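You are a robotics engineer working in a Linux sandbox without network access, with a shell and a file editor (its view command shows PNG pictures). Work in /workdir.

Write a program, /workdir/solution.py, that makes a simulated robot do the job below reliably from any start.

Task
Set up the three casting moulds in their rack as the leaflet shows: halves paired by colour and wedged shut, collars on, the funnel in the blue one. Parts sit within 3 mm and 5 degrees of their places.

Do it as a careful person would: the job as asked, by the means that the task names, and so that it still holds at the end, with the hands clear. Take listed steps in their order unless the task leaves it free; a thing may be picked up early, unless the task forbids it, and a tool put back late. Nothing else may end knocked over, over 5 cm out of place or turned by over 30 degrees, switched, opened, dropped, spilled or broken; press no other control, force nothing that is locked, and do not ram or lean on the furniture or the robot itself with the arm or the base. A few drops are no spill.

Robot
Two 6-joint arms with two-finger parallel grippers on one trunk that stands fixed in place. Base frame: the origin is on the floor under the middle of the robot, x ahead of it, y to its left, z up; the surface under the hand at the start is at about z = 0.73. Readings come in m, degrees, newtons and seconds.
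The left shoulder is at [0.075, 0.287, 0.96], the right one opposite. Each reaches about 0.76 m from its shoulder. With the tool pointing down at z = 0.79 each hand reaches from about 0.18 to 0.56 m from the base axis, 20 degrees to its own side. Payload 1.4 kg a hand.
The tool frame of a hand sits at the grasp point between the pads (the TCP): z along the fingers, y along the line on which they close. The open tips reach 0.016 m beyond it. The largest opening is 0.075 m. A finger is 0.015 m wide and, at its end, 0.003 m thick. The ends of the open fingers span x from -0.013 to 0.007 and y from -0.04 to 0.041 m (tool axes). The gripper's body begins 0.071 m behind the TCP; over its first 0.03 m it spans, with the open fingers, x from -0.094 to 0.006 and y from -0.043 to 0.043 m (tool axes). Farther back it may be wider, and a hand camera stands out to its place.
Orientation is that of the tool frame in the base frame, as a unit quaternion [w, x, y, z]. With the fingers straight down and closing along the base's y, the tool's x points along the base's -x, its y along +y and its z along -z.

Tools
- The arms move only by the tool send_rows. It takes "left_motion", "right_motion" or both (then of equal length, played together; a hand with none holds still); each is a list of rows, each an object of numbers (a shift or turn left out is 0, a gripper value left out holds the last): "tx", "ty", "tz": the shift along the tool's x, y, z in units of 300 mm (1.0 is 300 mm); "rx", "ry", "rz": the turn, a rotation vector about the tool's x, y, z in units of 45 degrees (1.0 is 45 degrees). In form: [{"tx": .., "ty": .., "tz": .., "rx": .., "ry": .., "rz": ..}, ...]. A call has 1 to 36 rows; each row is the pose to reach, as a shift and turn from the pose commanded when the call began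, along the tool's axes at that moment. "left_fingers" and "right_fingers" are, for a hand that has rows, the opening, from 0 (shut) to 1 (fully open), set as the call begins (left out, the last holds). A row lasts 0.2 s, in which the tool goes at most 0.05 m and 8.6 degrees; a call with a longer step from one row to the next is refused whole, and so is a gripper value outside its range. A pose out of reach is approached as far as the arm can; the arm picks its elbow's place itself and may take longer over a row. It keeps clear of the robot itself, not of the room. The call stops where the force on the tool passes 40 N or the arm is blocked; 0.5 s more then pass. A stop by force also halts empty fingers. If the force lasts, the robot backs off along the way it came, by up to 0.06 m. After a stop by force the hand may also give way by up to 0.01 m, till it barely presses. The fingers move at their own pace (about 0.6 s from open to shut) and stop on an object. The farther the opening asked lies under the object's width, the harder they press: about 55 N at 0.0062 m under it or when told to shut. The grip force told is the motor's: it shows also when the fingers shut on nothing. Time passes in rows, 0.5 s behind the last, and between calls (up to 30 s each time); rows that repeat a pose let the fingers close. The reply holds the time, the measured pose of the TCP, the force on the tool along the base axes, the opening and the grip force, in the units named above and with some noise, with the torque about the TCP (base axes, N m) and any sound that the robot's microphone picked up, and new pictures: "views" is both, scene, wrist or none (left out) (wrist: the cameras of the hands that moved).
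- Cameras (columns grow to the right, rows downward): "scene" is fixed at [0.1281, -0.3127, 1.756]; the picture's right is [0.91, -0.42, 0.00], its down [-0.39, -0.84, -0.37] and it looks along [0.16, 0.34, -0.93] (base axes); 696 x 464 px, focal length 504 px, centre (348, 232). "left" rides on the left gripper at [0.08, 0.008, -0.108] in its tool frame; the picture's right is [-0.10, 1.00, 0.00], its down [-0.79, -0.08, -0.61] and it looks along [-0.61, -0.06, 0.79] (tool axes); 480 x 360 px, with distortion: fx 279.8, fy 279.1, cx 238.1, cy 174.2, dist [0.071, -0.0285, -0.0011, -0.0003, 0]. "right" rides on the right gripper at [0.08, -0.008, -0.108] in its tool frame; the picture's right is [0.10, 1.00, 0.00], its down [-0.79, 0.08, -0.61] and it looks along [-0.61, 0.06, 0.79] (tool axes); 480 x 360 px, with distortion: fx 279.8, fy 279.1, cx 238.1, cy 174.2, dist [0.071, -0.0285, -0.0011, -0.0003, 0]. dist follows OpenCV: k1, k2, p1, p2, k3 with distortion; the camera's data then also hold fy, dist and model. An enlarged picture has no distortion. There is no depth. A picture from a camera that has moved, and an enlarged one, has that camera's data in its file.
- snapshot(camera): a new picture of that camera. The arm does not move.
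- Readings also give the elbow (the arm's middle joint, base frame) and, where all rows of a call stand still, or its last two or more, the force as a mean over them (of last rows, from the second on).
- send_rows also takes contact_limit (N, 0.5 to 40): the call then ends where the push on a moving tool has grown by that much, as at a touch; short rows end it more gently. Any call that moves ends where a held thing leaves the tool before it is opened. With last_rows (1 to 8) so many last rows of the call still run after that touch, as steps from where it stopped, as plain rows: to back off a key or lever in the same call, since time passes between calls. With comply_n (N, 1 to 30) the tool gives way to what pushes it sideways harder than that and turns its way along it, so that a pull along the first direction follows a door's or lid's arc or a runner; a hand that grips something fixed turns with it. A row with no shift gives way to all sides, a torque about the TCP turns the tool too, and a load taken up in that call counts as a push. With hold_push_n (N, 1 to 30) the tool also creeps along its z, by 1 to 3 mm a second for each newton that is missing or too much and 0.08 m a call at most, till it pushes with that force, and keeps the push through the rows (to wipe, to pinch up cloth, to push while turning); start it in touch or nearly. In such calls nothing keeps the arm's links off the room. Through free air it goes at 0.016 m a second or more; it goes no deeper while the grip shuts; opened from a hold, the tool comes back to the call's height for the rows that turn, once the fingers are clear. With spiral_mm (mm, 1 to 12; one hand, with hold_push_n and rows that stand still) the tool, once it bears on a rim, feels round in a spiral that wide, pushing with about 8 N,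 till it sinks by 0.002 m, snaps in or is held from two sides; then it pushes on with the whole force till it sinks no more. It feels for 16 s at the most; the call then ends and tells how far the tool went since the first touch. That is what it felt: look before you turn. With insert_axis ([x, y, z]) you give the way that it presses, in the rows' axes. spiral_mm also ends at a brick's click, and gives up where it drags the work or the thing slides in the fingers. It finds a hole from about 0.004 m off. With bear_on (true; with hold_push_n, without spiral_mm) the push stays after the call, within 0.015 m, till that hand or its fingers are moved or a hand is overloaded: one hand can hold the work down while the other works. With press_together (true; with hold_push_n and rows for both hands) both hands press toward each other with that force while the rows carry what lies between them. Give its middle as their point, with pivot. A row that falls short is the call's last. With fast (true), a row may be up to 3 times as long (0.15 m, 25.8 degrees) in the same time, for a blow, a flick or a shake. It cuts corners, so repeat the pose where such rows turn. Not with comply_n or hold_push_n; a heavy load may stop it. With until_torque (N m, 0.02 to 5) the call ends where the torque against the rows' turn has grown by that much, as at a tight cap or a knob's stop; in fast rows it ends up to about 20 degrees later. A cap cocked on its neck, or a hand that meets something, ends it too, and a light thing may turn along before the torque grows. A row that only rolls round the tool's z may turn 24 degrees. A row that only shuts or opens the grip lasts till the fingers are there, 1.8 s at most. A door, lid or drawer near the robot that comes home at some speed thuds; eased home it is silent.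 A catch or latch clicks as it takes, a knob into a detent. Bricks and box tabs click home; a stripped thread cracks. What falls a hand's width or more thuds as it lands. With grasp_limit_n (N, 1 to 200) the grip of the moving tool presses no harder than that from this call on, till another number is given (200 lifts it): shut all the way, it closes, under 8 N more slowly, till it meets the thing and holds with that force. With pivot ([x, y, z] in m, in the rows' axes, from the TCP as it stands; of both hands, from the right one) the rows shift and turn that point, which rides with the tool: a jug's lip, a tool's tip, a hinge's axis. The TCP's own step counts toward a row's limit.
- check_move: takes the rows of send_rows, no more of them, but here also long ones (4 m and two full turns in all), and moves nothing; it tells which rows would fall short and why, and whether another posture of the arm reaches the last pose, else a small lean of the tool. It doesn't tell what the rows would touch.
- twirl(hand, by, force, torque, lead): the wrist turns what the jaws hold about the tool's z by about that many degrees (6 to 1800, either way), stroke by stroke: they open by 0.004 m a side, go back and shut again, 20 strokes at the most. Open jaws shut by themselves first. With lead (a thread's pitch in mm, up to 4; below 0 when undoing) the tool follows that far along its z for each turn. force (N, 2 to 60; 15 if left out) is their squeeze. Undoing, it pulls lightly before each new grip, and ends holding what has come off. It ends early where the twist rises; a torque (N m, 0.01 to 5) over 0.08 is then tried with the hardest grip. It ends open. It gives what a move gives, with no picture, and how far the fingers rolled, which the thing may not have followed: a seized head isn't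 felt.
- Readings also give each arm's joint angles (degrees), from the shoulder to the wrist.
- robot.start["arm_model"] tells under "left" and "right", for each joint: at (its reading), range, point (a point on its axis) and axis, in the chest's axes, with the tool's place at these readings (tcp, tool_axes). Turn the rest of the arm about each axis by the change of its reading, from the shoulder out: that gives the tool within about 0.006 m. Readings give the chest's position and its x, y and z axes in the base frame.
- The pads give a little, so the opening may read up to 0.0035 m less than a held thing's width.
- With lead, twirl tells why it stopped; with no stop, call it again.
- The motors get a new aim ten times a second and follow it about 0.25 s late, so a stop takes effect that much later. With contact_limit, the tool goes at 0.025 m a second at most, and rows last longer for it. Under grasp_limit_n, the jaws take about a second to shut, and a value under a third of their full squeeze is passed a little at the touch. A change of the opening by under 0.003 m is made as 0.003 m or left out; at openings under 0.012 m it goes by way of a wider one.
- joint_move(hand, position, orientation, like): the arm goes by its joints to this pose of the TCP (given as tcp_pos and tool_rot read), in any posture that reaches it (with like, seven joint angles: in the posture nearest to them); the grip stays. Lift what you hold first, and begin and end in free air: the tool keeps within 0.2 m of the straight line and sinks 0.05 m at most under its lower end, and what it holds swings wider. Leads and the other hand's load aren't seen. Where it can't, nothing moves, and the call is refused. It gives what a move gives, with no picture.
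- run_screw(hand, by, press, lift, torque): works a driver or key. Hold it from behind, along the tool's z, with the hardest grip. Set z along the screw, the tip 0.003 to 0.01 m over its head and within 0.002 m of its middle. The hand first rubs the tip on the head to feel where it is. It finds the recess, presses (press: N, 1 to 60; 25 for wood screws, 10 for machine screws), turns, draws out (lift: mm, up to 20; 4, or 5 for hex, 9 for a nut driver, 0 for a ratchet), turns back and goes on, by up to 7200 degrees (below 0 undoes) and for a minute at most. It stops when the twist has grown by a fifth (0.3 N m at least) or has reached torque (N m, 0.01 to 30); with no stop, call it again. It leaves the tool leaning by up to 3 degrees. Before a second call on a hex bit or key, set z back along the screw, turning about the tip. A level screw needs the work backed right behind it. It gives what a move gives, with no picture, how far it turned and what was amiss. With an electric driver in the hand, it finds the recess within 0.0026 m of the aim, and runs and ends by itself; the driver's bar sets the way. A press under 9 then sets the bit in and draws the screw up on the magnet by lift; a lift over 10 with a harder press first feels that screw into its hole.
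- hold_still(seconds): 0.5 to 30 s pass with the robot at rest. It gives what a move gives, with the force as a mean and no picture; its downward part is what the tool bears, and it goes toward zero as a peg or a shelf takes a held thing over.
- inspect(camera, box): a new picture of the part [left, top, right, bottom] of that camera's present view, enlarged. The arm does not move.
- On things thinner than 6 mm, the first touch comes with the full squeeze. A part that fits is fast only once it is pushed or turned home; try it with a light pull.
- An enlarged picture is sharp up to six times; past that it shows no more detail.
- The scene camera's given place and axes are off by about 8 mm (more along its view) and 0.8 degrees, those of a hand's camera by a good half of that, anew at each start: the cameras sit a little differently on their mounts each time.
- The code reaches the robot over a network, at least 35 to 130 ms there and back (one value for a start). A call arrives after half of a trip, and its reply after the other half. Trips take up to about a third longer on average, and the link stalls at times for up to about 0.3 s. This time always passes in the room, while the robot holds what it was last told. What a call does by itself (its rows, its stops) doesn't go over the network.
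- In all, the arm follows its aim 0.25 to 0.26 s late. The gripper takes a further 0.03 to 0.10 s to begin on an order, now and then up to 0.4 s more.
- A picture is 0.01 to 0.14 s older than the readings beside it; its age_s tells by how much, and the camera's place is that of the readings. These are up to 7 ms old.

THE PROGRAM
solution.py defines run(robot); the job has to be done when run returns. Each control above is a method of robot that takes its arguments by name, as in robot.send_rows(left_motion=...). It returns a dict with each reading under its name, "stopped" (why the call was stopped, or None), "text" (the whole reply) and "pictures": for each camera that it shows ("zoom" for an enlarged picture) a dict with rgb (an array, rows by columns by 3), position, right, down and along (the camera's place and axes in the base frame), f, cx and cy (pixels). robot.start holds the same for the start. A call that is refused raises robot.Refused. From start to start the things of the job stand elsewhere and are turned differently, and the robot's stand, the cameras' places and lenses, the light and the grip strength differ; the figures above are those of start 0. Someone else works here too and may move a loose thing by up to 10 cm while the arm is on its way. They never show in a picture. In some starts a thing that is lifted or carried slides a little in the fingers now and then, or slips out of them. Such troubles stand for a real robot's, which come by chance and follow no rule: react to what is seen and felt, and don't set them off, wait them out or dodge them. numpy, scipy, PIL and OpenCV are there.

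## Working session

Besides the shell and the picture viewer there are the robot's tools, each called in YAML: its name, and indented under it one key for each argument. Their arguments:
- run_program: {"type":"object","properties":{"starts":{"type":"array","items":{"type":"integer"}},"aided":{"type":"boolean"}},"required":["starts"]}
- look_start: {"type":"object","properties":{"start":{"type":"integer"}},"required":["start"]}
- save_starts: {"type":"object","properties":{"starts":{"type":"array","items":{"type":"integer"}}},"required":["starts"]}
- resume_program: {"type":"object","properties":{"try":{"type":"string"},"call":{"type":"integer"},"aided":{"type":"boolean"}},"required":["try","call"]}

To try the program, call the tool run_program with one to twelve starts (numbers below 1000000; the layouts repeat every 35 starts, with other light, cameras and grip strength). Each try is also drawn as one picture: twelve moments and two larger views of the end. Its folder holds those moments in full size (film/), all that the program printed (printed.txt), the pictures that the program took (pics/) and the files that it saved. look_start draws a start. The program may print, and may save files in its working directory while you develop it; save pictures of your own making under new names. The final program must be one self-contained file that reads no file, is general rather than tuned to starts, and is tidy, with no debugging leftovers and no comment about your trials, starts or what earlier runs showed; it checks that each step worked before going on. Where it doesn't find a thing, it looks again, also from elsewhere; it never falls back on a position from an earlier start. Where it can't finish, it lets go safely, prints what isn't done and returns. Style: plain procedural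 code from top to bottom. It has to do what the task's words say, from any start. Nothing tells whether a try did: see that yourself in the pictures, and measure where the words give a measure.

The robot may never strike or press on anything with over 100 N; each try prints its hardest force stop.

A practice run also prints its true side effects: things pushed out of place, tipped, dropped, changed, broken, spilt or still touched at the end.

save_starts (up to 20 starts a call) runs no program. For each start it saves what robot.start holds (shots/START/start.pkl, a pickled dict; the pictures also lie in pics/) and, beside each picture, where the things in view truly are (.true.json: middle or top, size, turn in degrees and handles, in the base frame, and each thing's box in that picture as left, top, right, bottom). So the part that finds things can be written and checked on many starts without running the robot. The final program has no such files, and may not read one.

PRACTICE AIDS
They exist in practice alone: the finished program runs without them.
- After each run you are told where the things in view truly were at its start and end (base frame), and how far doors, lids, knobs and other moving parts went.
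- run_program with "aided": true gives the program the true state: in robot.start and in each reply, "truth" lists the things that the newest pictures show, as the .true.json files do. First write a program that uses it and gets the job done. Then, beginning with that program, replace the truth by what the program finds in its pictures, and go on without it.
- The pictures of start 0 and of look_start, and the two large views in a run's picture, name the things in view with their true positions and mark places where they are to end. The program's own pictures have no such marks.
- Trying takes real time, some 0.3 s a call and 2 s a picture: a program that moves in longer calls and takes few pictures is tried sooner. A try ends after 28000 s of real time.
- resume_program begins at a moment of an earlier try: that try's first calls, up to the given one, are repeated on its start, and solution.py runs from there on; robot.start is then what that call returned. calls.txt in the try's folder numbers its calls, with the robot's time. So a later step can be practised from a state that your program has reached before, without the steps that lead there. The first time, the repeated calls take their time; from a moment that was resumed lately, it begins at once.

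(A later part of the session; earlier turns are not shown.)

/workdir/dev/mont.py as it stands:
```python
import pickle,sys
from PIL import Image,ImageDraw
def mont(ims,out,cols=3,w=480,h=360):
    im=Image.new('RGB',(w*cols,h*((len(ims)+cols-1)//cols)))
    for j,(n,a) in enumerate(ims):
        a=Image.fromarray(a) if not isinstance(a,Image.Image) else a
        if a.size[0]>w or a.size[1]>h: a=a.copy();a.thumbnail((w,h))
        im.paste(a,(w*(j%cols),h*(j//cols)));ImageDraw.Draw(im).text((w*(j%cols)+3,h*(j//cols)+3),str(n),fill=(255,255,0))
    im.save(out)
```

```bash
cd /workdir && cat src/p7_*.py; cat dev/hooks.py dev/main.py
```

```text
# ---------------------------------------------------------------- picking and placing

def is_seen(part, view):
    return part.seen_in == view.number and any(part is other for other in S.parts)


def same_turn(part, pose, like):
    """A round part may be taken as turned any way about its axis: the way nearest to like."""
    if not SHAPES[part.kind].axial:
        return pose
    return pose @ turn("z", heading(inverse(pose) @ like))


def posture_for(hand, tool):
    q = joints_for(hand, tool)
    if joint_room(as_read(hand, q)) < 0.5:
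        raise Trouble(f"the {hand} arm does not reach there")
    return q


def settle_at(hand, tool, back):
    """Brings the tool to a pose close by.  The joints stick, so it first draws back and then takes a run at it."""
    goal, now = posture_for(hand, tool), joints_now(hand)
    away = posture_for(hand, back @ tool) - goal
    away = np.where(abs(away) > 0.8, away, np.where(abs(away) > 0.25, np.sign(away), np.sign(now - goal)) * 0.8)
    away[abs(now - goal) + abs(posture_for(hand, back @ tool) - goal) < 0.08] = 0
    send(hand, [aim_for(hand, goal + away, now)] * 2 + [aim_for(hand, goal, goal + away)] * 2, 0.008)
    _note("settle", hand, tool)  # dbg
    expect_at(hand, tool)
    S.trim[hand] += 0.4 * np.clip(goal - joints_now(hand), -0.6, 0.6)


def pick(move):
    """Closes in on a part, looking again on the way, and lifts it.  False if it is no longer where it was."""
    part, hand, opening = move.part, move.hand, opening_for(move.width)
    planned = S.bench.pose @ move.start
    tool = planned @ move.entry
    part.penalties[max(0, move.number - 1):move.number + 2] += 0.5
    standoff = free_run(hand, tool, -tool[:3, 2], opening, obstacles(part))
    travel(hand, posture_for(hand, tool @ shift(z=-standoff)), opening)
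    for back in (min(0.035, standoff - 0.012), 0.0):
        view = look(hand)
        if not any(part is other for other in S.parts) or part.misses:
            part.eyes = part.eyes[:1]
            return False
        pose = same_turn(part, part.fit.pose if is_seen(part, view) else part.pose, planned)
        change = change_between(planned, pose, SHAPES[part.kind].middle)
        tool = pose @ move.entry
        gap = arm_gaps(hand, posture_for(hand, tool), opening, obstacles(part))
        _pick(move, back, is_seen(part, view), change, gap)  # dbg
        if length(change[3:]) > 0.015 or length(change[:3]) > 0.2 or gap < -0.003:
            return False
        glide(hand, tool @ shift(z=-back), 0.012)
        come_to_rest(hand)
        expect_at(hand, tool @ shift(z=-back))
    if length((tool_now(hand) - tool)[:3, 3]) > 0.004:
        glide(hand, tool, 0.004)
        come_to_rest(hand)
    set_fingers(hand, 0, grasp_limit_n=SQUEEZE[part.kind])
    send(hand, [S.aim[hand]] * 3)
    _gripped(move)  # dbg
    if abs(S.opening[hand] + 0.001 - move.width) > 0.005:
        raise Trouble(f"the fingers did not close on the {part.kind} as planned")
    part.hand, part.width, part.grip, S.held = hand, S.opening[hand], inverse(move.grasp), part
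    glide(hand, shift(z=free_run(hand, tool, (0, 0, 1), move.width, obstacles(part))) @ tool_now(hand))
    check_hold(hand)
    return True


def check_hold(hand):
    """Looks at the held part; it is a Trouble if it has slipped out."""
    if S.opening[hand] < S.held.width - 0.006:
        raise Trouble(f"the {S.held.kind} slipped from the fingers")
    return look(hand)


def seat_in_view(view, step, end):
    """Where the held part has to go, as it appears in a view: parts follow the ones that they sit on."""
    bench = S.bench.pose if view.bench is None else view.bench
    seat = bench @ end

    def appears(name):
        part = step_of(name, step.colour).part
        return part.fit.pose if is_seen(part, view) and part.fit.weakest > 0.3 else bench @ on_bench(part.pose)

    if step is None or step.name == "back half":
        return seat
    if step.name == "front half":
        side = (inverse(bench) @ appears("back half"))[1, 3] - end[1, 3]
        return bench @ shift(0, np.clip(0.5 * side, -0.0006, 0.0006)) @ end
    if step.name == "wedge":
        face = place_of(inverse(bench) @ appears("front half"), (-0.014, 0, 0.07))[0]
        return bench @ shift(max(face - 0.0025, (face - 0.0285) / 2) - end[0, 3]) @ end
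    if step.name == "collar":
        hole = np.mean([place_of(appears(name), (0.014, 0, 0.085)) for name in ("back half", "front half")], 0)
        return shift(*0.85 * (hole - seat[:3, 3])[:2]) @ seat
    return shift(*0.4 * (place_of(appears("collar"), (0, 0, 0.026)) - seat[:3, 3])[:2]) @ seat


def error_to(part, pose):
    """How far the held part is from a pose: its turn in degrees, and the shift of its origin along the bench's axes."""
    change = change_between(part.pose, same_turn(part, pose, part.pose), (0, 0, 0))
    return np.degrees(length(change[:3])), change[3:] @ S.bench.pose[:3, :3]


def tool_for(part, pose, like):
    return same_turn(part, pose, like) @ inverse(part.grip)


def along_bench(x, z):
    return shift(*S.bench.pose[:3, 0] * x + (0, 0, z))


# For each kind of seat: the level of its mouth, the play allowed there in x and y, and the offset in x there and above.
SEATS = {"back half": (RIB_Z, 0.0018, 0.0007, -0.003, -0.006), "front half": (RIB_Z, 0.0012, 0.0007, -0.005, -0.0085),
         "wedge": (0.062, 0.0012, 0.001, 0, -0.008), "collar": (MOULD_Z, 0.0007, 0.0007, 0, 0), "funnel": (0.123, 0.001, 0.001, 0, 0),
         "holder": (0.024, 0.0015, 0.0015, 0, 0), "board": (0.008, 0.004, 0.004, 0, 0)}
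TRIAL_SPOTS = ((0, 0), (-1, 0), (1, 0), (0, 1), (0, -1), (0, 0))


def find_seat(move, step):
    return seat_in_view(check_hold(move.hand), step, move.end)


def line_up(move, step, seat, hover, play):
    """Brings the held part to a point over its seat, correcting until the picture shows it there."""
    part, hand = move.part, move.hand
    for attempt in range(6):
        settle_at(hand, tool_for(part, hover @ seat, S.bench.pose @ move.end), shift(z=0.006))
        seat = find_seat(move, step)
        angle, error = error_to(part, hover @ seat)
        _lined(step, angle, *error)  # dbg
        if (abs(error[:2]) < np.array(play) * (1 + 0.2 * attempt)).all() and angle < 2.5:
            break
    return seat


def seat_name(move, step):
    stands = move.end[2, 2] > 0.99
    return step.name if step else "holder" if stands and move.part.kind in ("wedge", "funnel") else "board"


def sink(hand, depth):
    """Lowers the tool in short stages, and stops where it is held up."""
    goal = shift(z=-depth) @ tool_now(hand)
    for above in np.linspace(depth, 0, 2 + int(abs(depth) / 0.016))[1:]:
        glide(hand, shift(z=above) @ goal, 0.005)
        if (tool_now(hand) - goal)[2, 3] > above + 0.005:
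            return


def lower_into_seat(move, step):
    """Lines the held part up over its seat and lowers it; where it catches, lifts it and tries again."""
    part, hand, like = move.part, move.hand, S.bench.pose @ move.end
    mouth, *play, offset, wide = SEATS[seat_name(move, step)]
    bottom = transform(move.end, SHAPES[part.kind].corners)[:, 2].min()
    mouth = max(mouth, bottom + 0.008)
    height, top = mouth + 0.006 - bottom, max(mouth + 0.04, MOULD_Z + 0.015) - bottom
    if not step:
        top = min(top, free_run(hand, tool_for(part, like, like), (0, 0, 1), move.width, obstacles(part)))
        height = min(height, top)
    travel(hand, posture_for(hand, tool_for(part, along_bench(wide, top) @ like, like)))
    seat = find_seat(move, step)
    if part.kind == "wedge" and step:
        lowest = step.pose[2, 3] + 0.004 - move.end[2, 3]
        rise = min([z for z in np.arange(lowest, 0.02, 0.002) if room_at(move, shift(z=z) @ seat) > 0.002], default=0)
        move.end, height, seat = shift(z=rise) @ move.end, height - rise, shift(z=rise) @ seat
    if room_at(move, seat) < -0.002:
        raise Trouble(f"the {part.kind} sits badly in the fingers")
    for level in [level for level in (top - 0.01, height + 0.012) if height < level < top]:
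        tool = tool_for(part, along_bench(wide, level) @ seat, like)
        glide(hand, tool, 0.012)
        expect_at(hand, tool)
    towards = turn("z", heading(tool_now(hand) @ DOWN))
    for attempt, spot in enumerate(TRIAL_SPOTS):
        aside = shift(*towards[:3, :2] @ np.multiply(spot, min(play) + 0.0003))
        seat = line_up(move, step, seat, aside @ along_bench(offset, height), play)
        stop_short = 0.002 if offset else -0.001 if step else -0.003
        sink(hand, -error_to(part, seat)[1][2] - stop_short)
        seat = find_seat(move, step)
        angle, error = error_to(part, seat)
        _lowered(step, angle, *error)  # dbg
        if -error[2] < (max(0.004, min(0.006, height - 0.01) + stop_short) + 0.0004 * attempt if step else 0.011):
            return seat
        glide(hand, shift(z=0.008) @ tool_now(hand), 0.008)
    raise Trouble(f"the {part.kind} does not go into its seat")


def room_at(move, pose):
    """The room round the hand, shut and opened, when the held part is at a pose."""
    q = posture_for(move.hand, tool_for(move.part, pose, S.bench.pose @ move.end))
    return min(arm_gaps(move.hand, q, move.width + play, obstacles(move.part)) for play in (-0.002, opening_for(move.width) - move.width))


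def let_go(hand):
    """Opens the fingers a little and draws the hand back along them."""
    S.held = None
    set_fingers(hand, S.opening[hand] + PLAY_ROOM - 0.002, grasp_limit_n=200)
    tool = tool_now(hand)
    distance = free_run(hand, tool, -tool[:3, 2], S.opening[hand], TRUNK + solids_of([S.bench]))
    glide(hand, tool @ shift(z=-min(distance, SHORT_RUN)), 0.008)
    if distance > SHORT_RUN + 0.005:
        glide(hand, tool @ shift(z=-distance))


def doubt(part):
    """Widens the belief about a part that has been touched."""
    angles, shifts = ((5, 1.5, 1.5), (0.0015, 0.003, 0.005)) if part.kind == "wedge" and part.step else ([2.5] * 3, [0.0025] * 3)
    part.spread, part.misses, part.checks = np.linalg.inv(belief(angles, shifts, S.bench.pose)), 0, 0


def place(move, step):
    """Sets the held part down.  A half is pushed against the back on its last way down, a wedge is centred."""
    part, hand = move.part, move.hand
    seat = lower_into_seat(move, step)
    if step and part.kind == "half":
        for sink, push in ((0.001, 2), (-0.001, 4)):
            x, _, z = error_to(part, seat)[1]
            glide(hand, along_bench(x, z + sink) @ tool_now(hand), 0.003, push * S.bench.pose[:3, 0])
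            _pushed(hand, step, move)  # dbg
    for _ in range(4 if step and part.kind in ("wedge", "funnel") else 0):
        x, y, _ = error_to(part, seat)[1]
        if np.hypot(x * (part.kind == "funnel"), y) < 0.001:
            break
        glide(hand, shift(*S.bench.pose[:3, :2] @ (x, y)) @ tool_now(hand), 0.003)
        seat = find_seat(move, step)
        _lowered(step, error_to(part, seat)[0], *error_to(part, seat)[1])  # dbg
    relax(hand)
    end = shift(z=0.005) @ step.pose if step and part.kind == "wedge" else move.end
    part.pose = same_turn(part, S.bench.pose @ end, part.pose)
    if step:
        step.part, part.step, step.presses = part, step, 0
    doubt(part)
    let_go(hand)
    look(hand)


def bring_fingertips(hand, lean, part, find_spot, opening=0.0):
    """Looks at a part from above a spot on it, and brings the fingertips close over that spot."""
    tool = shift(*find_spot(part)) @ lean
    height = free_run(hand, tool, (0, 0, 1), OPEN, obstacles(part))
    travel(hand, posture_for(hand, shift(z=max(height, 0.06)) @ tool), OPEN if height > 0.06 else 0.03)
    view = look(hand)
    if part.misses and not part.step:
        raise Trouble(f"the {part.kind} is not where it was")
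    spot = find_spot(SimpleNamespace(kind=part.kind, pose=part.fit.pose) if is_seen(part, view) else part)
    set_fingers(hand, opening)
    glide(hand, shift(*spot + (0, 0, 0.02)) @ lean)
    settle_at(hand, shift(*spot + (0, 0, 0.012)) @ lean, shift(z=0.006))
    return spot


def lift_fingertips(hand, part):
    relax(hand)
    tool = tool_now(hand)
    glide(hand, shift(z=0.025) @ tool, 0.008)
    glide(hand, shift(z=0.06) @ tool)
    if arm_gaps(hand, joints_now(hand), OPEN, obstacles(part)) > 0.005:
        set_fingers(hand, OPEN)
    look(hand)


def slide(plan):
    """Slides a lying wedge along the board.  Fingertips that draw it renew their pressure as they go."""
    wedge, hand = plan.part, plan.hand
    spot = bring_fingertips(hand, plan.lean, wedge, *((behind, PUSH_OPENING) if plan.pushed else (top_of, 0.0)))
    glide(hand, shift(*spot - (0, 0, 0.005)) @ plan.lean, 0.004)
    start = tool_now(hand)
    for first, last in zip((np.zeros(3), plan.legs[0]), plan.legs):
        for way in np.linspace(first, last, 1 + int(np.ceil(length(last - first) / 0.015)))[1:]:
            if plan.pushed:
                glide(hand, shift(*spot + way - (0, 0, 0.005)) @ plan.lean, 0.005)
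                expect_at(hand, shift(*spot + way - (0, 0, 0.005)) @ plan.lean)
            else:
                rise = (tool_now(hand) - start)[2, 3]
                glide(hand, shift(*way + (0, 0, rise)) @ start, 0.005, 4 * unit(last - first) - (0, 0, 7))
            _pressed(hand, spot, (tool_now(hand) - start)[2, 3] * 1e3)  # dbg
    wedge.pose = shift(*plan.way) @ wedge.pose
    wedge.spread, wedge.eyes = np.linalg.inv(belief((1, 1, 15), (0.008, 0.008, 0.001))), []
    lift_fingertips(hand, wedge)


def head_of(wedge):
    return place_of(wedge.pose, (-0.0105, 0, 0.07))


def press_wedge(step):
    """Pushes a wedge home with the closed fingertips."""
    wedge = step.part
    touch = plan_touch([head_of(wedge) - (0, 0, 0.004)], obstacles(wedge))
    if not touch:
        raise Trouble("no way to press the wedge")
    hand, lean = touch
    spot = bring_fingertips(hand, lean, wedge, head_of)
    for push in (4, 8, 14, 20):
        spot[2] = min(spot[2], place_of(tool_now(hand), FINGERTIP)[2])
        glide(hand, shift(*spot - (0, 0, 0.001)) @ lean, 0.004, (0, 0, -push))
        _pressed(hand, spot, push)  # dbg
    step.presses += 1
    wedge.pose = S.bench.pose @ shift(0, on_bench(wedge.pose)[1, 3] - step.pose[1, 3]) @ step.pose
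    for name in ("back half", "front half", "wedge"):
        doubt(step_of(name, step.colour).part)
    lift_fingertips(hand, wedge)


# ---------------------------------------------------------------- checking and mending

# How far a part may be off its place: in x, y and z, and in degrees.
LIMITS = {"back half": (0.004, 0.003, 0.004, 6), "front half": (0.004, 0.003, 0.004, 6), "loose wedge": (0.008, 0.0022, 0.04, 6),
          "wedge": (0.0035, 0.0027, 0.004, 4.5), "collar": (0.003, 0.003, 0.003, 4.5), "funnel": (0.0025, 0.0025, 0.0035, 4.5)}


def misplacement(step):
    """A placed part's errors and their uncertainties, as shares of its limits."""
    part = step.part
    change = change_between(step.pose, same_turn(part, on_bench(part.pose), step.pose), SHAPES[part.kind].middle)
    axes = np.kron(np.eye(2), S.bench.pose[:3, :3])
    unsure = np.sqrt(np.diag(axes.T @ part.spread @ axes)) * (1, 1, not SHAPES[part.kind].axial, 1, 1, 1)
    if SHAPES[part.kind].axial:
        change[3:5] = length(change[3:5])
    *shifts, angle = LIMITS["loose wedge" if part.kind == "wedge" and not step.presses else step.name]
    limits = np.r_[[np.radians(angle)] * 3, shifts] * (1 + 0.1 * step.redone)
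    return abs(change) / limits, unsure / limits


def check_step(step):
    """Looks at a placed part until it is clear whether it sits in its place."""
    part = step.part
    for looks in range(4):
        if looks:
            look_at_part(part)
        if step.part is None:
            return False
        error, unsure = misplacement(step)
        _done(step, error, unsure)  # dbg
        if not part.misses and ((error + unsure).max() < 1 or (error - 2 * unsure).max() > 1 and looks > 1):
            break
    return error.max() < 1 and is_sure(part)


def take_back(step):
    """Opens a step again whose part is misplaced or is found elsewhere; False if there is no way to do better."""
    part, S.upset = step.part, True
    if part and not is_sure(part):
        survey([part.kind], 12)
        if step.part and not is_sure(part) and is_complete(part.kind):
            forget(part)
    elif part and step.redone < 4 and np.isfinite(plan_move(part, goal_of(step), True).cost):
        reopen(step)
    return step.part is None


def put_aside(part):
    """Puts the held part down at a free place, if need be just as it sits in the fingers."""
    hand, goal = part.hand, any_wayside(part)
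    grasp = SimpleNamespace(tools=inverse(part.grip)[None], widths=np.array([part.width]))
    hanging = turn("z", np.arange(0, 360, 30)) @ DOWN @ part.grip
    hanging = shift(z=-transform(hanging[0], SHAPES[part.kind].corners)[:, 2].min()) @ hanging
    poses = np.concatenate([S.bench.pose @ shift(*spot) @ hanging for spot in free_spots(part)[:5]])
    places = [goal, SimpleNamespace(poses=poses, costs=5 + S.random.rand(len(poses)))]
    costs, numbers = best_access(grasp, places, obstacles(part), 0.001, [hand])
    if not np.isfinite(costs).any():
        raise Trouble(f"no free place for the {part.kind}")
    end = places[costs.argmin()].poses[numbers[costs.argmin(), 0]]
    place(SimpleNamespace(part=part, hand=hand, width=part.width, end=on_bench(end)), None)


def doubt_steps(reach):
    """Has those placed parts checked again that lie within this distance of a hand."""
    for step in S.steps:
        if step.part and not step.firm and min(length(tool_now(hand)[:3, 3] - middle_of(step.part)) for hand in SIDE) < reach:
            step.done = False
            doubt(step.part)


def free_hands():
    """After a trouble: puts down what is still held and takes the hands out of the things."""
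    for attempt in range(5):
        try:
            take_readings(S.robot.hold_still(seconds=1.0))
            if S.held and (S.opening[S.held.hand] < 0.004 or attempt == 4):
                forget(S.held)
                S.held, S.upset = None, True
            for hand in SIDE:
                near = obstacles(held_by(hand)) + [moved_solid(S.bench.pose, LOOSE_ZONE)]
                if held_by(hand):
                    if ball_gaps(transform(S.held.pose, outer_points(S.held.kind)), 0.0, near) < 0.01:
                        glide(hand, shift(z=0.05) @ tool_now(hand), 0.01)
                    look(hand)
                    put_aside(S.held)
                elif attempt == 4 or arm_gaps(hand, joints_now(hand), S.opening[hand], near) < 0.005:
                    let_go(hand)
            return
        except Trouble as trouble:
            print(trouble)


# ---------------------------------------------------------------- the job

def title(step):
    return f"{step.name} of the {COLOUR_NAMES[step.colour]} mould"


def start_state(robot):
    S.__dict__.update(robot=robot, random=np.random.RandomState(0), table=0.73, read={}, play={}, opening={},
                      offset={hand: np.zeros(6) for hand in SIDE}, mount={hand: camera_mount(hand) for hand in SIDE},
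                      mount_support=dict.fromkeys(SIDE, 0.0), aim_known=dict.fromkeys(SIDE, False), finger_mask={}, last_view={},
                      trim={hand: np.zeros(6) for hand in SIDE},
                      views=0, upset=False, sightings=[], bench=None, leaflet=None, held=None, parts=[],
                      interest=np.where(ON_BOARD, 1.0, 0.3), steps=leaflet_steps())
    take_readings(robot.start)
    S.aim = dict(S.read)


def next_step():
    """The first step that is open, leaving out a mould on which an earlier step has failed for good."""
    failed = []
    for step in S.steps:
        if not step.done and step.colour not in failed:
            if step.tries <= 12:
                return step
            failed.append(step.colour)
    return None


def look_again(step):
    """There is no move for a step: the parts for it and their neighbours may not lie as they seemed to."""
    parts = candidates(step) + in_the_seat(step)
    print(f"{title(step)}: " + (f"no way to take a {step.kind}" if parts else f"no {step.kind} found"))
    step.tries += 1
    near = [other for other in S.parts if not other.step and any(length(middle_of(other) - middle_of(part)) < 0.08 for part in parts)]
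    S.upset = True
    forget(*near)


def work_on(step):
    """One go at a step: brings its part there if need be, and checks it."""
    if step.part is None:
        step.tries += 1
        survey(COUNTS, 8)
        if not candidates(step):
            survey([step.kind], 16)
        move = choose_move(step)
        if move is None:
            return look_again(step)
        _move(step, move)  # dbg
        if move.legs is not None:
            return slide(move)
        if not pick(move):
            return back_away(move.hand, 0.06)
        place(move, step if move.final else None)
        if not move.final:
            return
    verdict = check_step(step)
    while step.kind == "wedge" and step.part and step.presses < 3 and (stands_high(step) if step.presses else verdict):
        press_wedge(step)
        verdict = check_step(step)
    if not verdict:
        print(f"{title(step)}: not in its place")
        if take_back(step):
            return
        if step.kind == "wedge" and not step.presses:
            return press_wedge(step)
    step.done, step.good = True, verdict
    for name in ("back half", "front half", "wedge") if step.kind == "wedge" else ():
        step_of(name, step.colour).firm = True


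def stands_high(step):
    return on_bench(step.part.pose)[2, 3] > step.pose[2, 3] + 0.0028


def work_through_steps():
    while step := next_step():
        try:
            work_on(step)
        except Trouble as trouble:
            print(f"{title(step)}: {trouble}")
            step.tries += step.part is not None
            doubt_steps(0.1)
            free_hands()


def run(robot):
    start_state(robot)
    try:
        get_bearings()
        survey(COUNTS, 24)
        _surveyed()  # dbg
        work_through_steps()
        doubt_steps(np.inf)
        work_through_steps()
        for hand in SIDE:
            travel(hand, PARKED)
    except Trouble as trouble:
        print(trouble)
    undone = [title(step) for step in S.steps if not (step.done and step.good)]
    print("Not done: " + ", ".join(undone) if undone else "All three moulds are set up.")


# ---- development hooks
import pickle as _pickle, time as _time
np.set_printoptions(precision=4,suppress=True,linewidth=200)
class _Log:
    def __init__(s,robot):
        s.r=robot;s.start=robot.start;s.Refused=robot.Refused;s.log=[];s.truth=robot.start.get('truth');s.note(None,{},robot.start)
    def note(s,name,k,r):
        m={x:v for x,v in r.items() if x not in ('pictures','text')}
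        m['pictures']={c:{x:v for x,v in p.items() if x!='rgb'} for c,p in (r.get('pictures') or {}).items()}
        if r.get('truth'): s.truth=r['truth']
        s.log.append((name,{x:v for x,v in k.items() if 'motion' not in x},m,dict(getattr(S,'aim',{}))))
    def __getattr__(s,name):
        def f(**k):
            r=getattr(s.r,name)(**k);s.note(name,k,r)
            if r.get('stopped') or 'out of reach' in r.get('text',''): print('  !!',len(s.log)-1,r.get('stopped'),[l for l in r['text'].split('\n') if 'reach' in l or 'stop' in l])
            return r
        return f
    def save(s): _pickle.dump(s.log,open('log.pkl','wb'))
def _true_things(truth,z0=.742):
    out=[]
    for t in truth:
        n=t['name'];c=np.array(t['centre'],float)
        kind='half' if 'half' in n else 'wedge' if 'wedge' in n else 'collar' if 'collar' in n else 'funnel' if 'funnel' in n else 'bench' if 'rack' in n else 'leaflet' if 'leaflet' in n else None
        if kind is None: continue
        T=shift(*c)@turn('z',t['yaw']+90)
        T={'half':T@turn('z',180)@shift(-.0015,0,-.0425),'wedge':T@shift(.009,0,-.035),'collar':T@shift(z=-.013),'funnel':T@shift(z=-.03),'bench':T@shift(z=-.035),'leaflet':T@shift(-.095,0,-.133)}[kind]
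        col={'b':BLUE,'g':GREEN,'y':YELLOW}[n[0]] if kind=='half' else None
        out.append(SimpleNamespace(kind=kind,pose=T,colour=col,centre=c,tilt=t['tilt'],yaw=t['yaw']))
    return out

def _p(*a): print('[%d v%d]'%(len(S.robot.log)-1,S.views),*a) if hasattr(S,'robot') else None
def _f(v,k=1e3): return '('+' '.join('%.1f'%(x*k) for x in v)+')'
_RES=[]
def _note(kind,hand,tool):
    e=change_between(tool,tool_now(hand),(0,0,0));_RES.append((kind,e,joints_now(hand)-joints_for(hand,tool)))
def _tracked(view,part,fit,seen): pass
def _held(view,fit): S.heldfit=fit
def _pick(move,back,seen,change,gap): _p('  pick',back,'seen %.2f'%move.part.fit.score if seen else 'UNSEEN',_f(change[3:]),'%.1fdeg'%np.degrees(length(change[:3])),'gap %.1f'%(gap*1e3))
def _gripped(move): _p('  grip %.1f of %.1f, %.0fN'%(S.opening[move.hand]*1e3,move.width*1e3,S.reply[move.hand+'_grasp_force']),'res',_f(_RES[-1][1][3:]))
def _lined(step,angle,x,y,z): _p('  lined %.1fdeg'%angle,_f((x,y,z)),'res',_f(_RES[-1][1][3:]),'held %.2f n%d'%(S.heldfit.score,S.heldfit.count),'bench' if S.last_view[S.held.hand].bench is not None else 'NOBENCH')
def _lowered(step,angle,x,y,z): _p('  lowered %.1fdeg'%angle,_f((x,y,z)),'res',_f(_RES[-1][1][3:]),'F',S.reply[S.held.hand+'_ft_force'],'held %.2f'%S.heldfit.score)
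def _pushed(hand,step,move): _p('  pushed res',_f(_RES[-1][1][3:]),'F',S.reply[hand+'_ft_force'])
def _pressed(hand,spot,depth): _p('  pressed',depth,'res',_f(_RES[-1][1][3:]),'F',S.reply[hand+'_ft_force'])
def _move(step,m):
    if m.legs is not None: return _p(step.name,'DRAG cost ',m.hand,_f(m.legs[0]),_f(m.legs[1]))
    _p(step.name,COLOUR_NAMES[step.colour],m.hand,'final' if m.final else 'VIA '+_f(m.end[:3,3]),'cost %.1f'%m.cost,'from',_f(m.start[:3,3]),'w%.0f'%(m.width*1e3)+'~'*(not np.allclose(m.entry,m.grasp)),'tilt %.0f>%.0f'%tuple(np.degrees(np.arccos(np.clip(-(p@m.grasp)[2,2],-1,1))) for p in (m.start,m.end)))
def _surveyed(): _p('surveyed',len(S.parts),'parts',[k for k in COUNTS if not is_complete(k)],'leaflet',S.leaflet and S.leaflet.sure,'mount',S.mount_support)

import copy as _copy
_STATES=[];_look=look
def look(hand,picture=None):
    if hasattr(S,'robot'): _STATES.append((hand,len(S.robot.log),_pickle.dumps({k:v for k,v in vars(S).items() if k not in('robot','last_view','finger_mask','reply')})))
    return _look(hand,picture)
def _truth_near(p):
    th=_true_things(S.robot.truth or [])
    if th and not hasattr(S,'B'):
        B=[t for l in S.robot.log for t in _true_things(l[2].get('truth') or []) if t.kind=='bench']
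        if B: S.B=B[0].pose
    c=place_of(on_bench(p.pose),SHAPES[p.kind].middle);th=[t for t in th if t.kind==p.kind]
    if not th: return None
    t=min(th,key=lambda t:length(place_of(inverse(S.B),t.centre)-c));return inverse(S.B)@t.pose,t.tilt
def _done(step,error,unsure):
    p=step.part;e=change_between(step.pose,same_turn(p,on_bench(p.pose),step.pose),SHAPES[p.kind].middle);t=_truth_near(p)
    _p('  CHECK',step.name,COLOUR_NAMES[step.colour][0],_f(e[3:]),_f(e[:3],57.3),'e%.2f u%.2f'%(error.max(),unsure.max()),'s%.2f n%d'%(p.fit.score,p.fit.count) if p.seen_in==S.views else 'UNSEEN m%d'%p.misses,*(('TRUE',_f(change_between(step.pose,t[0],SHAPES[p.kind].middle)[3:]),t[1]) if t else ()))
_run=run
class _Abort(BaseException): pass
def run(robot):
    import traceback,builtins
    global print
    R=_Log(robot);out=open('dbg.txt','w');short=[]
    def print(*a):
        builtins.print(*a,file=out,flush=True)
        if not str(a[0]).startswith(('[','  !!')): short.append(' '.join(map(str,a))[:110])
        if not stop and (len(short)>7 or getattr(S,'views',0)>380): stop.append(1);raise _Abort
    stop=[]
    try: _run(R)
    except _Abort: short.append('ABORT')
    except Exception: stop.append(1);print(traceback.format_exc());short.append(traceback.format_exc()[-300:])
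    finally:
        stop.append(1);R.save();_pickle.dump(_STATES,open('states.pkl','wb'));_pickle.dump(_RES,open('res.pkl','wb'));print('cpu %.0f views %d troubles %d'%(_time.process_time(),S.views,len(short)-1))
        builtins.print('\n'.join(short[-3:]))
```

```bash
cd /workdir && ls runs | tail -12; cat tmp/v1.py; cat tmp/s1.py; cat tmp/g1.py; grep -n "" runs/026_start51/dbg.txt | tail -75 | cut -c1-190
```

```text
022_start6
023_start26
024_start17
025_start17
026_start36
026_start38
026_start40
026_start42
026_start51
026_start52
026_start54
026_start61
# usage: v1.py run view1 view2 ...   montage of the views with the state after each look drawn in
exec(open('/workdir/dev/lib.py').read())
def get(run,v):
    st=pickle.load(open(f'runs/{run}/states.pkl','rb'));log=pickle.load(open(f'runs/{run}/log.pkl','rb'))
    h,i,s=st[v-1];S.__dict__.clear();S.__dict__.update(pickle.loads(s));S.last_view={};[vars(s).setdefault("firm",False) for s in S.steps]
    n=sum(1 for l in log[:i+1] if h in l[2]['pictures'])
    files=sorted(glob.glob(f'runs/{run}/pics/*_{h}.png'),key=lambda f:int(os.path.basename(f).split('_')[0]))
    pic=dict(log[i][2]['pictures'][h],rgb=np.array(Image.open(files[n-1]).convert('RGB')))
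    return h,pic,log[i][2].get('truth')
if __name__=='__main__' and 'v1' in sys.argv[0]:
    run=sys.argv[1];ims=[]
    for v in map(int,sys.argv[2:]):
        h,pic,truth=get(run,v);view=look(h,pic)
        items=[(SHAPES[p.kind],p.fit.pose if p.seen_in==view.number and p is not S.held else p.pose) for p in S.parts]
        ims.append((f'v{v} {h}',overlay(view,items,1)))
    mont(ims,'tmp/a.png',min(3,len(ims)))
class Run:
    def __init__(s,run):
        s.run=run;s.st=pickle.load(open(f'runs/{run}/states.pkl','rb'));s.log=pickle.load(open(f'runs/{run}/log.pkl','rb'))
        s.files={h:sorted(glob.glob(f'runs/{run}/pics/*_{h}.png'),key=lambda f:int(os.path.basename(f).split('_')[0])) for h in SIDE}
        s.cnt={h:np.cumsum([h in l[2]['pictures'] for l in s.log]) for h in SIDE}
        B=[t for l in s.log for t in _true_things(l[2].get('truth') or []) if t.kind=='bench'];s.B=B[0].pose if B else None
    def get(s,v):
        h,i,x=s.st[v-1];S.__dict__.clear();S.__dict__.update(pickle.loads(x));S.last_view={};[vars(t).setdefault("firm",False) for t in S.steps]
        i=min(i,len(s.log)-1) if v>2 else 0
        if h not in s.log[i][2]['pictures'] or s.cnt[h][i]>len(s.files[h]): return None
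        return h,dict(s.log[i][2]['pictures'][h],rgb=np.array(Image.open(s.files[h][s.cnt[h][i]-1]).convert('RGB'))),s.log[i][2].get('truth')
# usage: s1.py run v... : loose parts after each look
exec(open('/workdir/tmp/v1.py').read().replace("'v1' in","'zz' in"))
R=Run(sys.argv[1])
for v in map(int,sys.argv[2:]):
    g=R.get(v)
    if not g: continue
    view=look(g[0],g[1]);print('v',v,g[0])
    for p in S.parts:
        if not p.step: print('  ',p.kind,_f(place_of(on_bench(p.pose),SHAPES[p.kind].middle)),'z',p.pose[:3,2].round(2),'x',p.pose[:3,0].round(2),'m',p.misses,'eyes',len(p.eyes),'sure',is_sure(p),*(('s%.2f w%.2f n%d'%(p.fit.score,p.fit.weakest,p.fit.count),) if p.seen_in==view.number else ()))
exec(open('tmp/v1.py').read().replace("'v1' in","'zz' in"))
ims=[]
for run,v in (('026_start51',90),('026_start51',81),('026_start51',88),('026_start38',50)):
    R=Run(run);g=R.get(v);view=look(*g[:2])
    ps=[p for p in S.parts if p.kind=='half' and is_seen(p,view) and p is not S.held and place_of(inverse(p.fit.pose),view.camera[:3,3])[0]>.05]
    p=max(ps,key=lambda p:p.fit.count*p.fit.score)
    Z,Y=np.mgrid[0.09:-0.005:-0.0002,-0.035:0.035:0.0002];P=np.c_[0*Y.ravel()+.014,Y.ravel(),Z.ravel()]
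    u=project(view,transform(p.fit.pose,P))[0].reshape(*Y.shape,2).astype(np.float32)
    im=cv2.remap(view.smooth,u,None,cv2.INTER_CUBIC);lo,hi=np.percentile(im[40:-40,40:-40],(1,99));im=np.clip((im-lo)/(hi-lo)*255,0,255).astype(np.uint8).copy()
    for z in range(0,90,10):
        for y in range(-30,31,10): cv2.circle(im,(int((y+35)*5),int((90-z)*5)),1,(255,0,0),-1)
    ims.append(im)
Image.fromarray(np.hstack(ims)).save('tmp/a.png')
2:[47 v20] back half blue left final cost 0.0 from (-9.6 394.8 0.1) w58 tilt 0>0
3:[49 v21]   pick 0.035 seen 0.86 (-3.7 1.1 0.9) 0.4deg gap 30.0
4:[52 v22]   pick 0.0 seen 0.82 (-2.9 1.0 1.4) 0.4deg gap 30.0
5:[56 v22]   grip 57.8 of 58.0, 31N res (0.5 -0.7 0.4)
6:[64 v25]   lined 0.5deg (0.1 -0.6 -1.5) res (0.3 0.0 1.2) held 0.78 n123 bench
7:[67 v26]   lowered 0.5deg (3.0 -0.6 -2.0) res (0.4 -0.1 0.1) F [-1.0, 0.2, 0.4] held 0.76
8:[68 v26]   pushed res (0.1 -0.2 1.1) F [-0.5, -0.2, -0.7]
9:[69 v26]   pushed res (-0.1 0.0 2.7) F [-2.3, 0.1, 1.4]
10:[74 v27]   CHECK back half b (-0.0 0.3 0.8) (0.1 -0.1 0.2) e0.21 u0.40 s0.81 n131 TRUE (0.0 0.0 -0.5) 0
11:[74 v27] back half green left final cost 0.0 from (-102.4 403.4 0.7) w58 tilt 0>0
12:[76 v28]   pick 0.035 seen 0.83 (-1.0 -0.2 1.0) 0.6deg gap 30.0
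13:[79 v29]   pick 0.0 seen 0.81 (-1.3 -0.0 2.1) 0.4deg gap 30.0
14:[83 v29]   grip 57.8 of 58.0, 30N res (-0.8 -0.9 0.1)
15:[91 v32]   lined 0.6deg (-2.8 -2.0 1.5) res (2.6 1.8 -1.1) held 0.81 n117 bench
16:[93 v33]   lined 0.2deg (1.3 1.8 0.7) res (-1.2 -1.2 -0.6) held 0.81 n117 bench
17:[95 v34]   lined 0.1deg (-0.8 -0.1 -2.2) res (0.6 -0.8 1.7) held 0.79 n117 bench
18:[98 v35]   lowered 0.2deg (2.0 -0.0 -1.0) res (0.1 -0.1 -0.4) F [-1.1, -0.6, 0.2] held 0.79
19:[99 v35]   pushed res (0.3 -0.4 0.4) F [-2.7, 0.7, -1.5]
20:[100 v35]   pushed res (0.6 0.2 2.1) F [0.0, -1.0, -0.2]
21:[105 v36]   CHECK back half g (0.2 -0.5 0.4) (-0.3 -0.1 0.2) e0.17 u0.40 s0.75 n131 TRUE (-1.0 0.0 -0.5) 0
22:[105 v36] back half yellow left final cost 0.1 from (105.5 44.6 -0.3) w58 tilt 0>0
23:[107 v37]   pick 0.035 seen 0.80 (-1.2 -0.2 0.4) 0.4deg gap 21.6
24:[110 v38]   pick 0.0 seen 0.75 (-0.6 -0.5 1.0) 0.4deg gap 22.2
25:[114 v38]   grip 57.8 of 58.0, 30N res (-0.5 0.9 1.3)
26:[122 v41]   lined 0.6deg (-2.8 1.3 -1.2) res (2.6 -0.8 0.9) held 0.82 n117 bench
27:[124 v42]   lined 0.3deg (0.5 -1.3 1.8) res (-0.6 1.1 -1.9) held 0.77 n117 bench
28:[126 v43]   lined 0.6deg (-1.8 -0.6 -2.2) res (0.9 0.3 1.3) held 0.77 n117 bench
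29:[129 v44]   lowered 0.6deg (0.9 -0.1 -2.4) res (0.7 -0.3 1.4) F [1.0, -0.5, 0.3] held 0.80
30:[130 v44]   pushed res (0.0 -0.5 0.6) F [-5.5, 1.4, -1.5]
31:[131 v44]   pushed res (0.1 -0.1 2.6) F [-3.2, 1.6, -1.0]
32:[136 v45]   CHECK back half y (-0.1 -0.3 0.3) (-0.2 -0.2 -0.2) e0.09 u0.42 s0.79 n131 TRUE (-1.0 0.0 -0.5) 0
33:[136 v45] front half blue left final cost 1.7 from (-13.0 -354.5 0.2) w58 tilt 30>30
34:[138 v46]   pick 0.035 seen 0.87 (0.4 -0.9 1.0) 0.3deg gap 30.0
35:[141 v47]   pick 0.0 seen 0.81 (0.1 -1.1 1.3) 0.3deg gap 30.0
36:[145 v47]   grip 57.8 of 58.0, 30N res (-2.4 2.6 -0.8)
37:[153 v50]   lined 1.5deg (3.2 -0.3 2.2) res (-2.7 -0.7 -1.8) held 0.79 n119 bench
38:[155 v51]   lined 0.4deg (2.2 -0.6 2.7) res (-2.0 0.6 -3.1) held 0.80 n119 bench
39:[157 v52]   lined 0.6deg (2.0 -0.1 0.8) res (-1.3 -0.2 -0.8) held 0.82 n121 bench
40:[159 v53]   lined 0.6deg (2.1 0.8 0.5) res (-1.3 0.0 -0.3) held 0.81 n121 bench
41:[161 v54]   lined 0.4deg (0.6 -0.9 -0.6) res (-0.9 -0.1 1.1) held 0.83 n121 bench
42:[164 v55]   lowered 0.3deg (5.8 -0.7 -3.1) res (0.2 -0.3 1.0) F [0.6, -0.2, 0.0] held 0.84
43:[165 v55]   pushed res (-0.2 -0.1 1.0) F [-2.4, -0.4, 0.0]
44:[166 v55]   pushed res (-0.2 0.1 3.0) F [-3.3, 1.6, 0.5]
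45:[171 v56]   CHECK front half b (-0.1 0.3 1.1) (0.2 1.3 -0.1) e0.28 u0.40 s0.82 n137 TRUE (-1.0 0.0 -0.5) 0
46:[171 v56] front half green left final cost 2.4 from (-122.0 -289.2 0.5) w58 tilt 6>6
47:[173 v57]   pick 0.035 seen 0.84 (0.3 -1.0 1.1) 0.6deg gap 10.7
48:[176 v58]   pick 0.0 seen 0.84 (-0.9 -1.6 1.2) 0.7deg gap 10.9
49:[180 v58]   grip 57.8 of 58.0, 30N res (0.5 -0.6 1.4)
50:[188 v61]   lined 0.6deg (-0.2 -1.4 1.9) res (1.4 0.8 -1.4) held 0.78 n127 bench
51:[190 v62]   lined 1.1deg (-1.8 1.4 -2.5) res (0.4 -0.4 1.6) held 0.75 n142 bench
52:[192 v63]   lined 0.3deg (-0.3 0.9 0.3) res (1.1 -0.4 0.1) held 0.75 n128 bench
53:[194 v64]   lowered 0.6deg (5.1 0.2 -1.3) res (-0.2 0.1 -0.3) F [-0.3, 0.0, 0.5] held 0.79
54:[195 v64]   pushed res (-0.3 0.5 0.4) F [0.4, -0.1, -2.0]
55:[196 v64]   pushed res (-0.7 -0.1 1.7) F [-2.3, 0.3, 1.4]
56:[201 v65]   CHECK front half g (0.2 0.6 1.0) (0.5 -0.1 0.1) e0.25 u0.45 s0.69 n159 TRUE (-0.0 0.0 -0.5) 0
57:[201 v65] front half yellow left final cost 1.0 from (40.3 271.0 0.5) w58 tilt 30>30
58:[203 v66]   pick 0.035 seen 0.68 (-0.9 -1.2 -0.4) 0.3deg gap 30.0
59:[207 v67]   pick 0.0 seen 0.79 (-1.0 -0.5 0.3) 0.2deg gap 30.0
60:[211 v67]   grip 57.8 of 58.0, 34N res (-1.0 -1.8 -2.8)
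61:  !! 212 stopped in row 7 (left hand): the held thing left the tool; the commanded pose is now the measured one ['stopped in row 7 (left hand): the held thing left the tool; the commanded
62:front half of the yellow mould: the left arm stopped short (stopped in row 7 (left hand): the held thing left the tool; the commanded pose is now the measured one)
63:[226 v73] front half yellow left VIA (-160.0 360.0 0.0) cost 9.1 from (22.0 263.2 14.8) w58 tilt 18>72
64:[243 v81] front half yellow left VIA (-160.0 360.0 0.0) cost 9.1 from (22.6 262.3 15.1) w58 tilt 18>72
65:[252 v85] front half yellow left VIA (-160.0 360.0 0.0) cost 9.1 from (23.0 263.1 15.1) w58 tilt 18>72
66:[254 v86]   pick 0.035 seen 0.59 (-1.0 -0.5 0.4) 0.3deg gap 4.1
67:front half of the yellow mould: the left arm does not reach there
68:[263 v88] front half yellow left VIA (-160.0 360.0 0.0) cost 9.6 from (22.8 262.5 15.1) w58 tilt 18>72
69:front half of the yellow mould: the left arm does not reach there
70:[266 v89] front half yellow left VIA (20.0 360.0 0.0) cost 10.3 from (-56.7 231.9 15.1) w58 tilt 30>60
71:front half of the yellow mould: the left arm does not reach there
72:the left arm cannot follow a straight line here
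73:the left arm cannot follow a straight line here
74:the left arm cannot follow a straight line here
75:the left arm cannot follow a straight line here
76:cpu 113 views 90 troubles 8
```

```bash
cd /workdir && cat dev/lib.py | head -40 && python tmp/v1.py 026_start51 73 81 85 86 88 90 && python tmp/s1.py 026_start51 69 70 71 72 73 74 75 76 77 78 79 80 81 82 83 84 85 86 87 88 89 90 | grep -v "collar\|wedge\|funnel"
```

```text
import pickle,json,sys,time,glob,os
from PIL import Image,ImageDraw
for _f in sorted(glob.glob('/workdir/src/p*.py')): exec(compile(open(_f).read(),_f,'exec'))
exec(open('/workdir/dev/mont.py').read())
np.set_printoptions(precision=4,suppress=True,linewidth=200)
def start(s): return pickle.load(open(f'/workdir/shots/{s}/start.pkl','rb'))
def truth_of(s):
    t={}
    for c in ('scene','left','right'):
        for x in json.load(open(f'/workdir/shots/{s%35}/pics/000_{c}.true.json'))['things']: t[(x['name'],tuple(x['centre']))]=x
    return list(t.values())
def pic_pose(p):
    T=shift(*p['position']);T[:3,:3]=Rotation.from_matrix(np.c_[p['right'],p['down'],p['along']]).as_matrix();return T
def overlay(view,items,sc=2,crop=None):
    im=cv2.resize((255*(np.clip(view.smooth,0,255)/255)**.75).astype(np.uint8),None,fx=sc,fy=sc,interpolation=cv2.INTER_CUBIC)
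    for k,(form,pose) in enumerate(items):
        for u in edges_in_view(view,form,pose,view.blockers).pixels:
            cv2.circle(im,(int((u[0]+.5)*sc*8-4),int((u[1]+.5)*sc*8-4)),8,[(255,0,255),(0,255,255),(255,0,0)][k%3],-1,cv2.LINE_AA,3)
    if crop: im=im[crop[1]*sc:crop[3]*sc,crop[0]*sc:crop[2]*sc]
    return im
exec(open('/workdir/dev/hooks.py').read())
DATA=['011_start0','011_start10','011_start18','012_start8','012_start16','012_start24','012_start26','012_start60','012_start68']
def load(run):
    log=pickle.load(open(f'/workdir/runs/{run}/log.pkl','rb'));out=[];S.read={};S.play={};S.opening={};S.held=None;prev=None;dirs={h:np.zeros(6) for h in SIDE}
    files={c:sorted(glob.glob(f'/workdir/runs/{run}/pics/*_{c}.png'),key=lambda f:int(os.path.basename(f).split('_')[0])) for c in ('left','right','scene','zoom')}
    for i,(name,k,m,tag) in enumerate(log):
        if 'left_tcp_pos' in m:
            take_readings(m)
            if prev:
                for h in SIDE: dirs[h]=np.where(abs(S.read[h]-prev[h])>.3,np.sign(S.read[h]-prev[h]),dirs[h])
            prev=dict(S.read)
        for c,p in m['pictures'].items():
            if not files[c]: continue
            f=files[c].pop(0)
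            h=c if c in SIDE else k.get('camera') if c=='zoom' else None
            out.append(SimpleNamespace(i=i,cam=c,hand=h,file=f,p=p,q=S.read.get(h),opening=S.opening.get(h),dirs=dirs.get(h),truth=m.get('truth'),tag=tag))
    return out
def picture(o): return dict(o.p,rgb=np.array(Image.open(o.file).convert('RGB')))
def run_truth(run,obs):
    tt={}
v 69 left
   half (-18.4 247.1 14.8) z [-0.93 -0.37  0.  ] x [ 0. -0.  1.] m 0 eyes 1 sure False s0.95 w0.89 n97
v 70 left
   half (-18.1 247.1 14.8) z [-0.93 -0.37  0.  ] x [ 0. -0.  1.] m 0 eyes 1 sure False s0.42 w0.49 n159
v 71 left
   half (-18.1 247.3 14.9) z [-0.93 -0.37  0.  ] x [ 0. -0.  1.] m 0 eyes 2 sure False s0.96 w0.88 n106
v 72 left
   half (-17.9 247.4 14.9) z [-0.93 -0.37  0.  ] x [ 0. -0.  1.] m 0 eyes 2 sure False s0.42 w0.45 n159
v 73 left
   half (-17.6 247.7 14.9) z [-0.93 -0.37  0.  ] x [ 0. -0.  1.] m 0 eyes 2 sure True s0.94 w0.82 n107
v 74 left
   half (-17.0 247.5 14.8) z [ 0.93  0.37 -0.  ] x [ 0. -0.  1.] m 0 eyes 1 sure False s0.73 w0.46 n91
v 75 left
   half (-17.1 247.6 14.8) z [ 0.93  0.37 -0.  ] x [ 0. -0.  1.] m 0 eyes 1 sure False s0.61 w0.42 n72
v 76 left
   half (-16.7 247.9 14.9) z [-0.93 -0.37  0.  ] x [ 0. -0.  1.] m 0 eyes 2 sure False s0.94 w0.82 n84
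v 77 left
   half (-17.0 248.3 14.9) z [-0.93 -0.37 -0.01] x [-0.   -0.01  1.  ] m 0 eyes 1 sure False s0.95 w0.85 n73
v 78 left
   half (-16.5 247.8 14.8) z [-0.93 -0.37 -0.01] x [-0.01  0.    1.  ] m 0 eyes 2 sure False s0.97 w0.87 n84
v 79 left
   half (-17.0 247.2 14.9) z [-0.93 -0.37 -0.  ] x [-0.  0.  1.] m 0 eyes 2 sure False s0.43 w0.50 n159
v 80 left
   half (-17.2 247.1 14.9) z [-0.93 -0.37 -0.  ] x [-0.  0.  1.] m 0 eyes 2 sure False s0.46 w0.53 n131
v 81 left
   half (-17.0 247.0 15.0) z [-0.93 -0.37 -0.  ] x [-0.  0.  1.] m 0 eyes 3 sure True s1.00 w0.95 n56
v 82 left
   half (-17.2 247.7 14.9) z [ 0.93  0.37 -0.  ] x [ 0. -0.  1.] m 0 eyes 1 sure False s0.73 w0.48 n91
v 83 left
   half (-16.9 247.1 14.9) z [ 0.93  0.37 -0.  ] x [ 0. -0.  1.] m 0 eyes 1 sure False s0.70 w0.41 n127
v 84 left
   half (-16.6 247.2 15.0) z [-0.93 -0.37 -0.  ] x [-0. -0.  1.] m 0 eyes 2 sure False s0.88 w0.82 n106
v 85 left
   half (-16.5 247.6 15.1) z [-0.93 -0.37 -0.  ] x [-0. -0.  1.] m 0 eyes 3 sure True s0.86 w0.85 n107
v 86 left
   half (-16.8 247.4 15.1) z [-0.93 -0.37 -0.  ] x [-0. -0.  1.] m 0 eyes 3 sure False s0.59 w0.71 n104
v 87 left
   half (-16.8 247.4 15.1) z [0.93 0.37 0.  ] x [-0. -0.  1.] m 0 eyes 4 sure False s0.82 w0.58 n89
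v 88 left
   half (-16.8 247.1 15.1) z [-0.93 -0.37 -0.  ] x [ 0. -0.  1.] m 0 eyes 5 sure True s0.99 w0.94 n84
v 89 left
   half (-17.1 247.3 15.1) z [0.93 0.37 0.  ] x [ 0. -0.  1.] m 0 eyes 5 sure True s0.75 w0.52 n91
v 90 left
   half (-17.1 247.5 15.2) z [-0.93 -0.37  0.  ] x [ 0. -0.  1.] m 0 eyes 6 sure True s0.99 w0.95 n73
```

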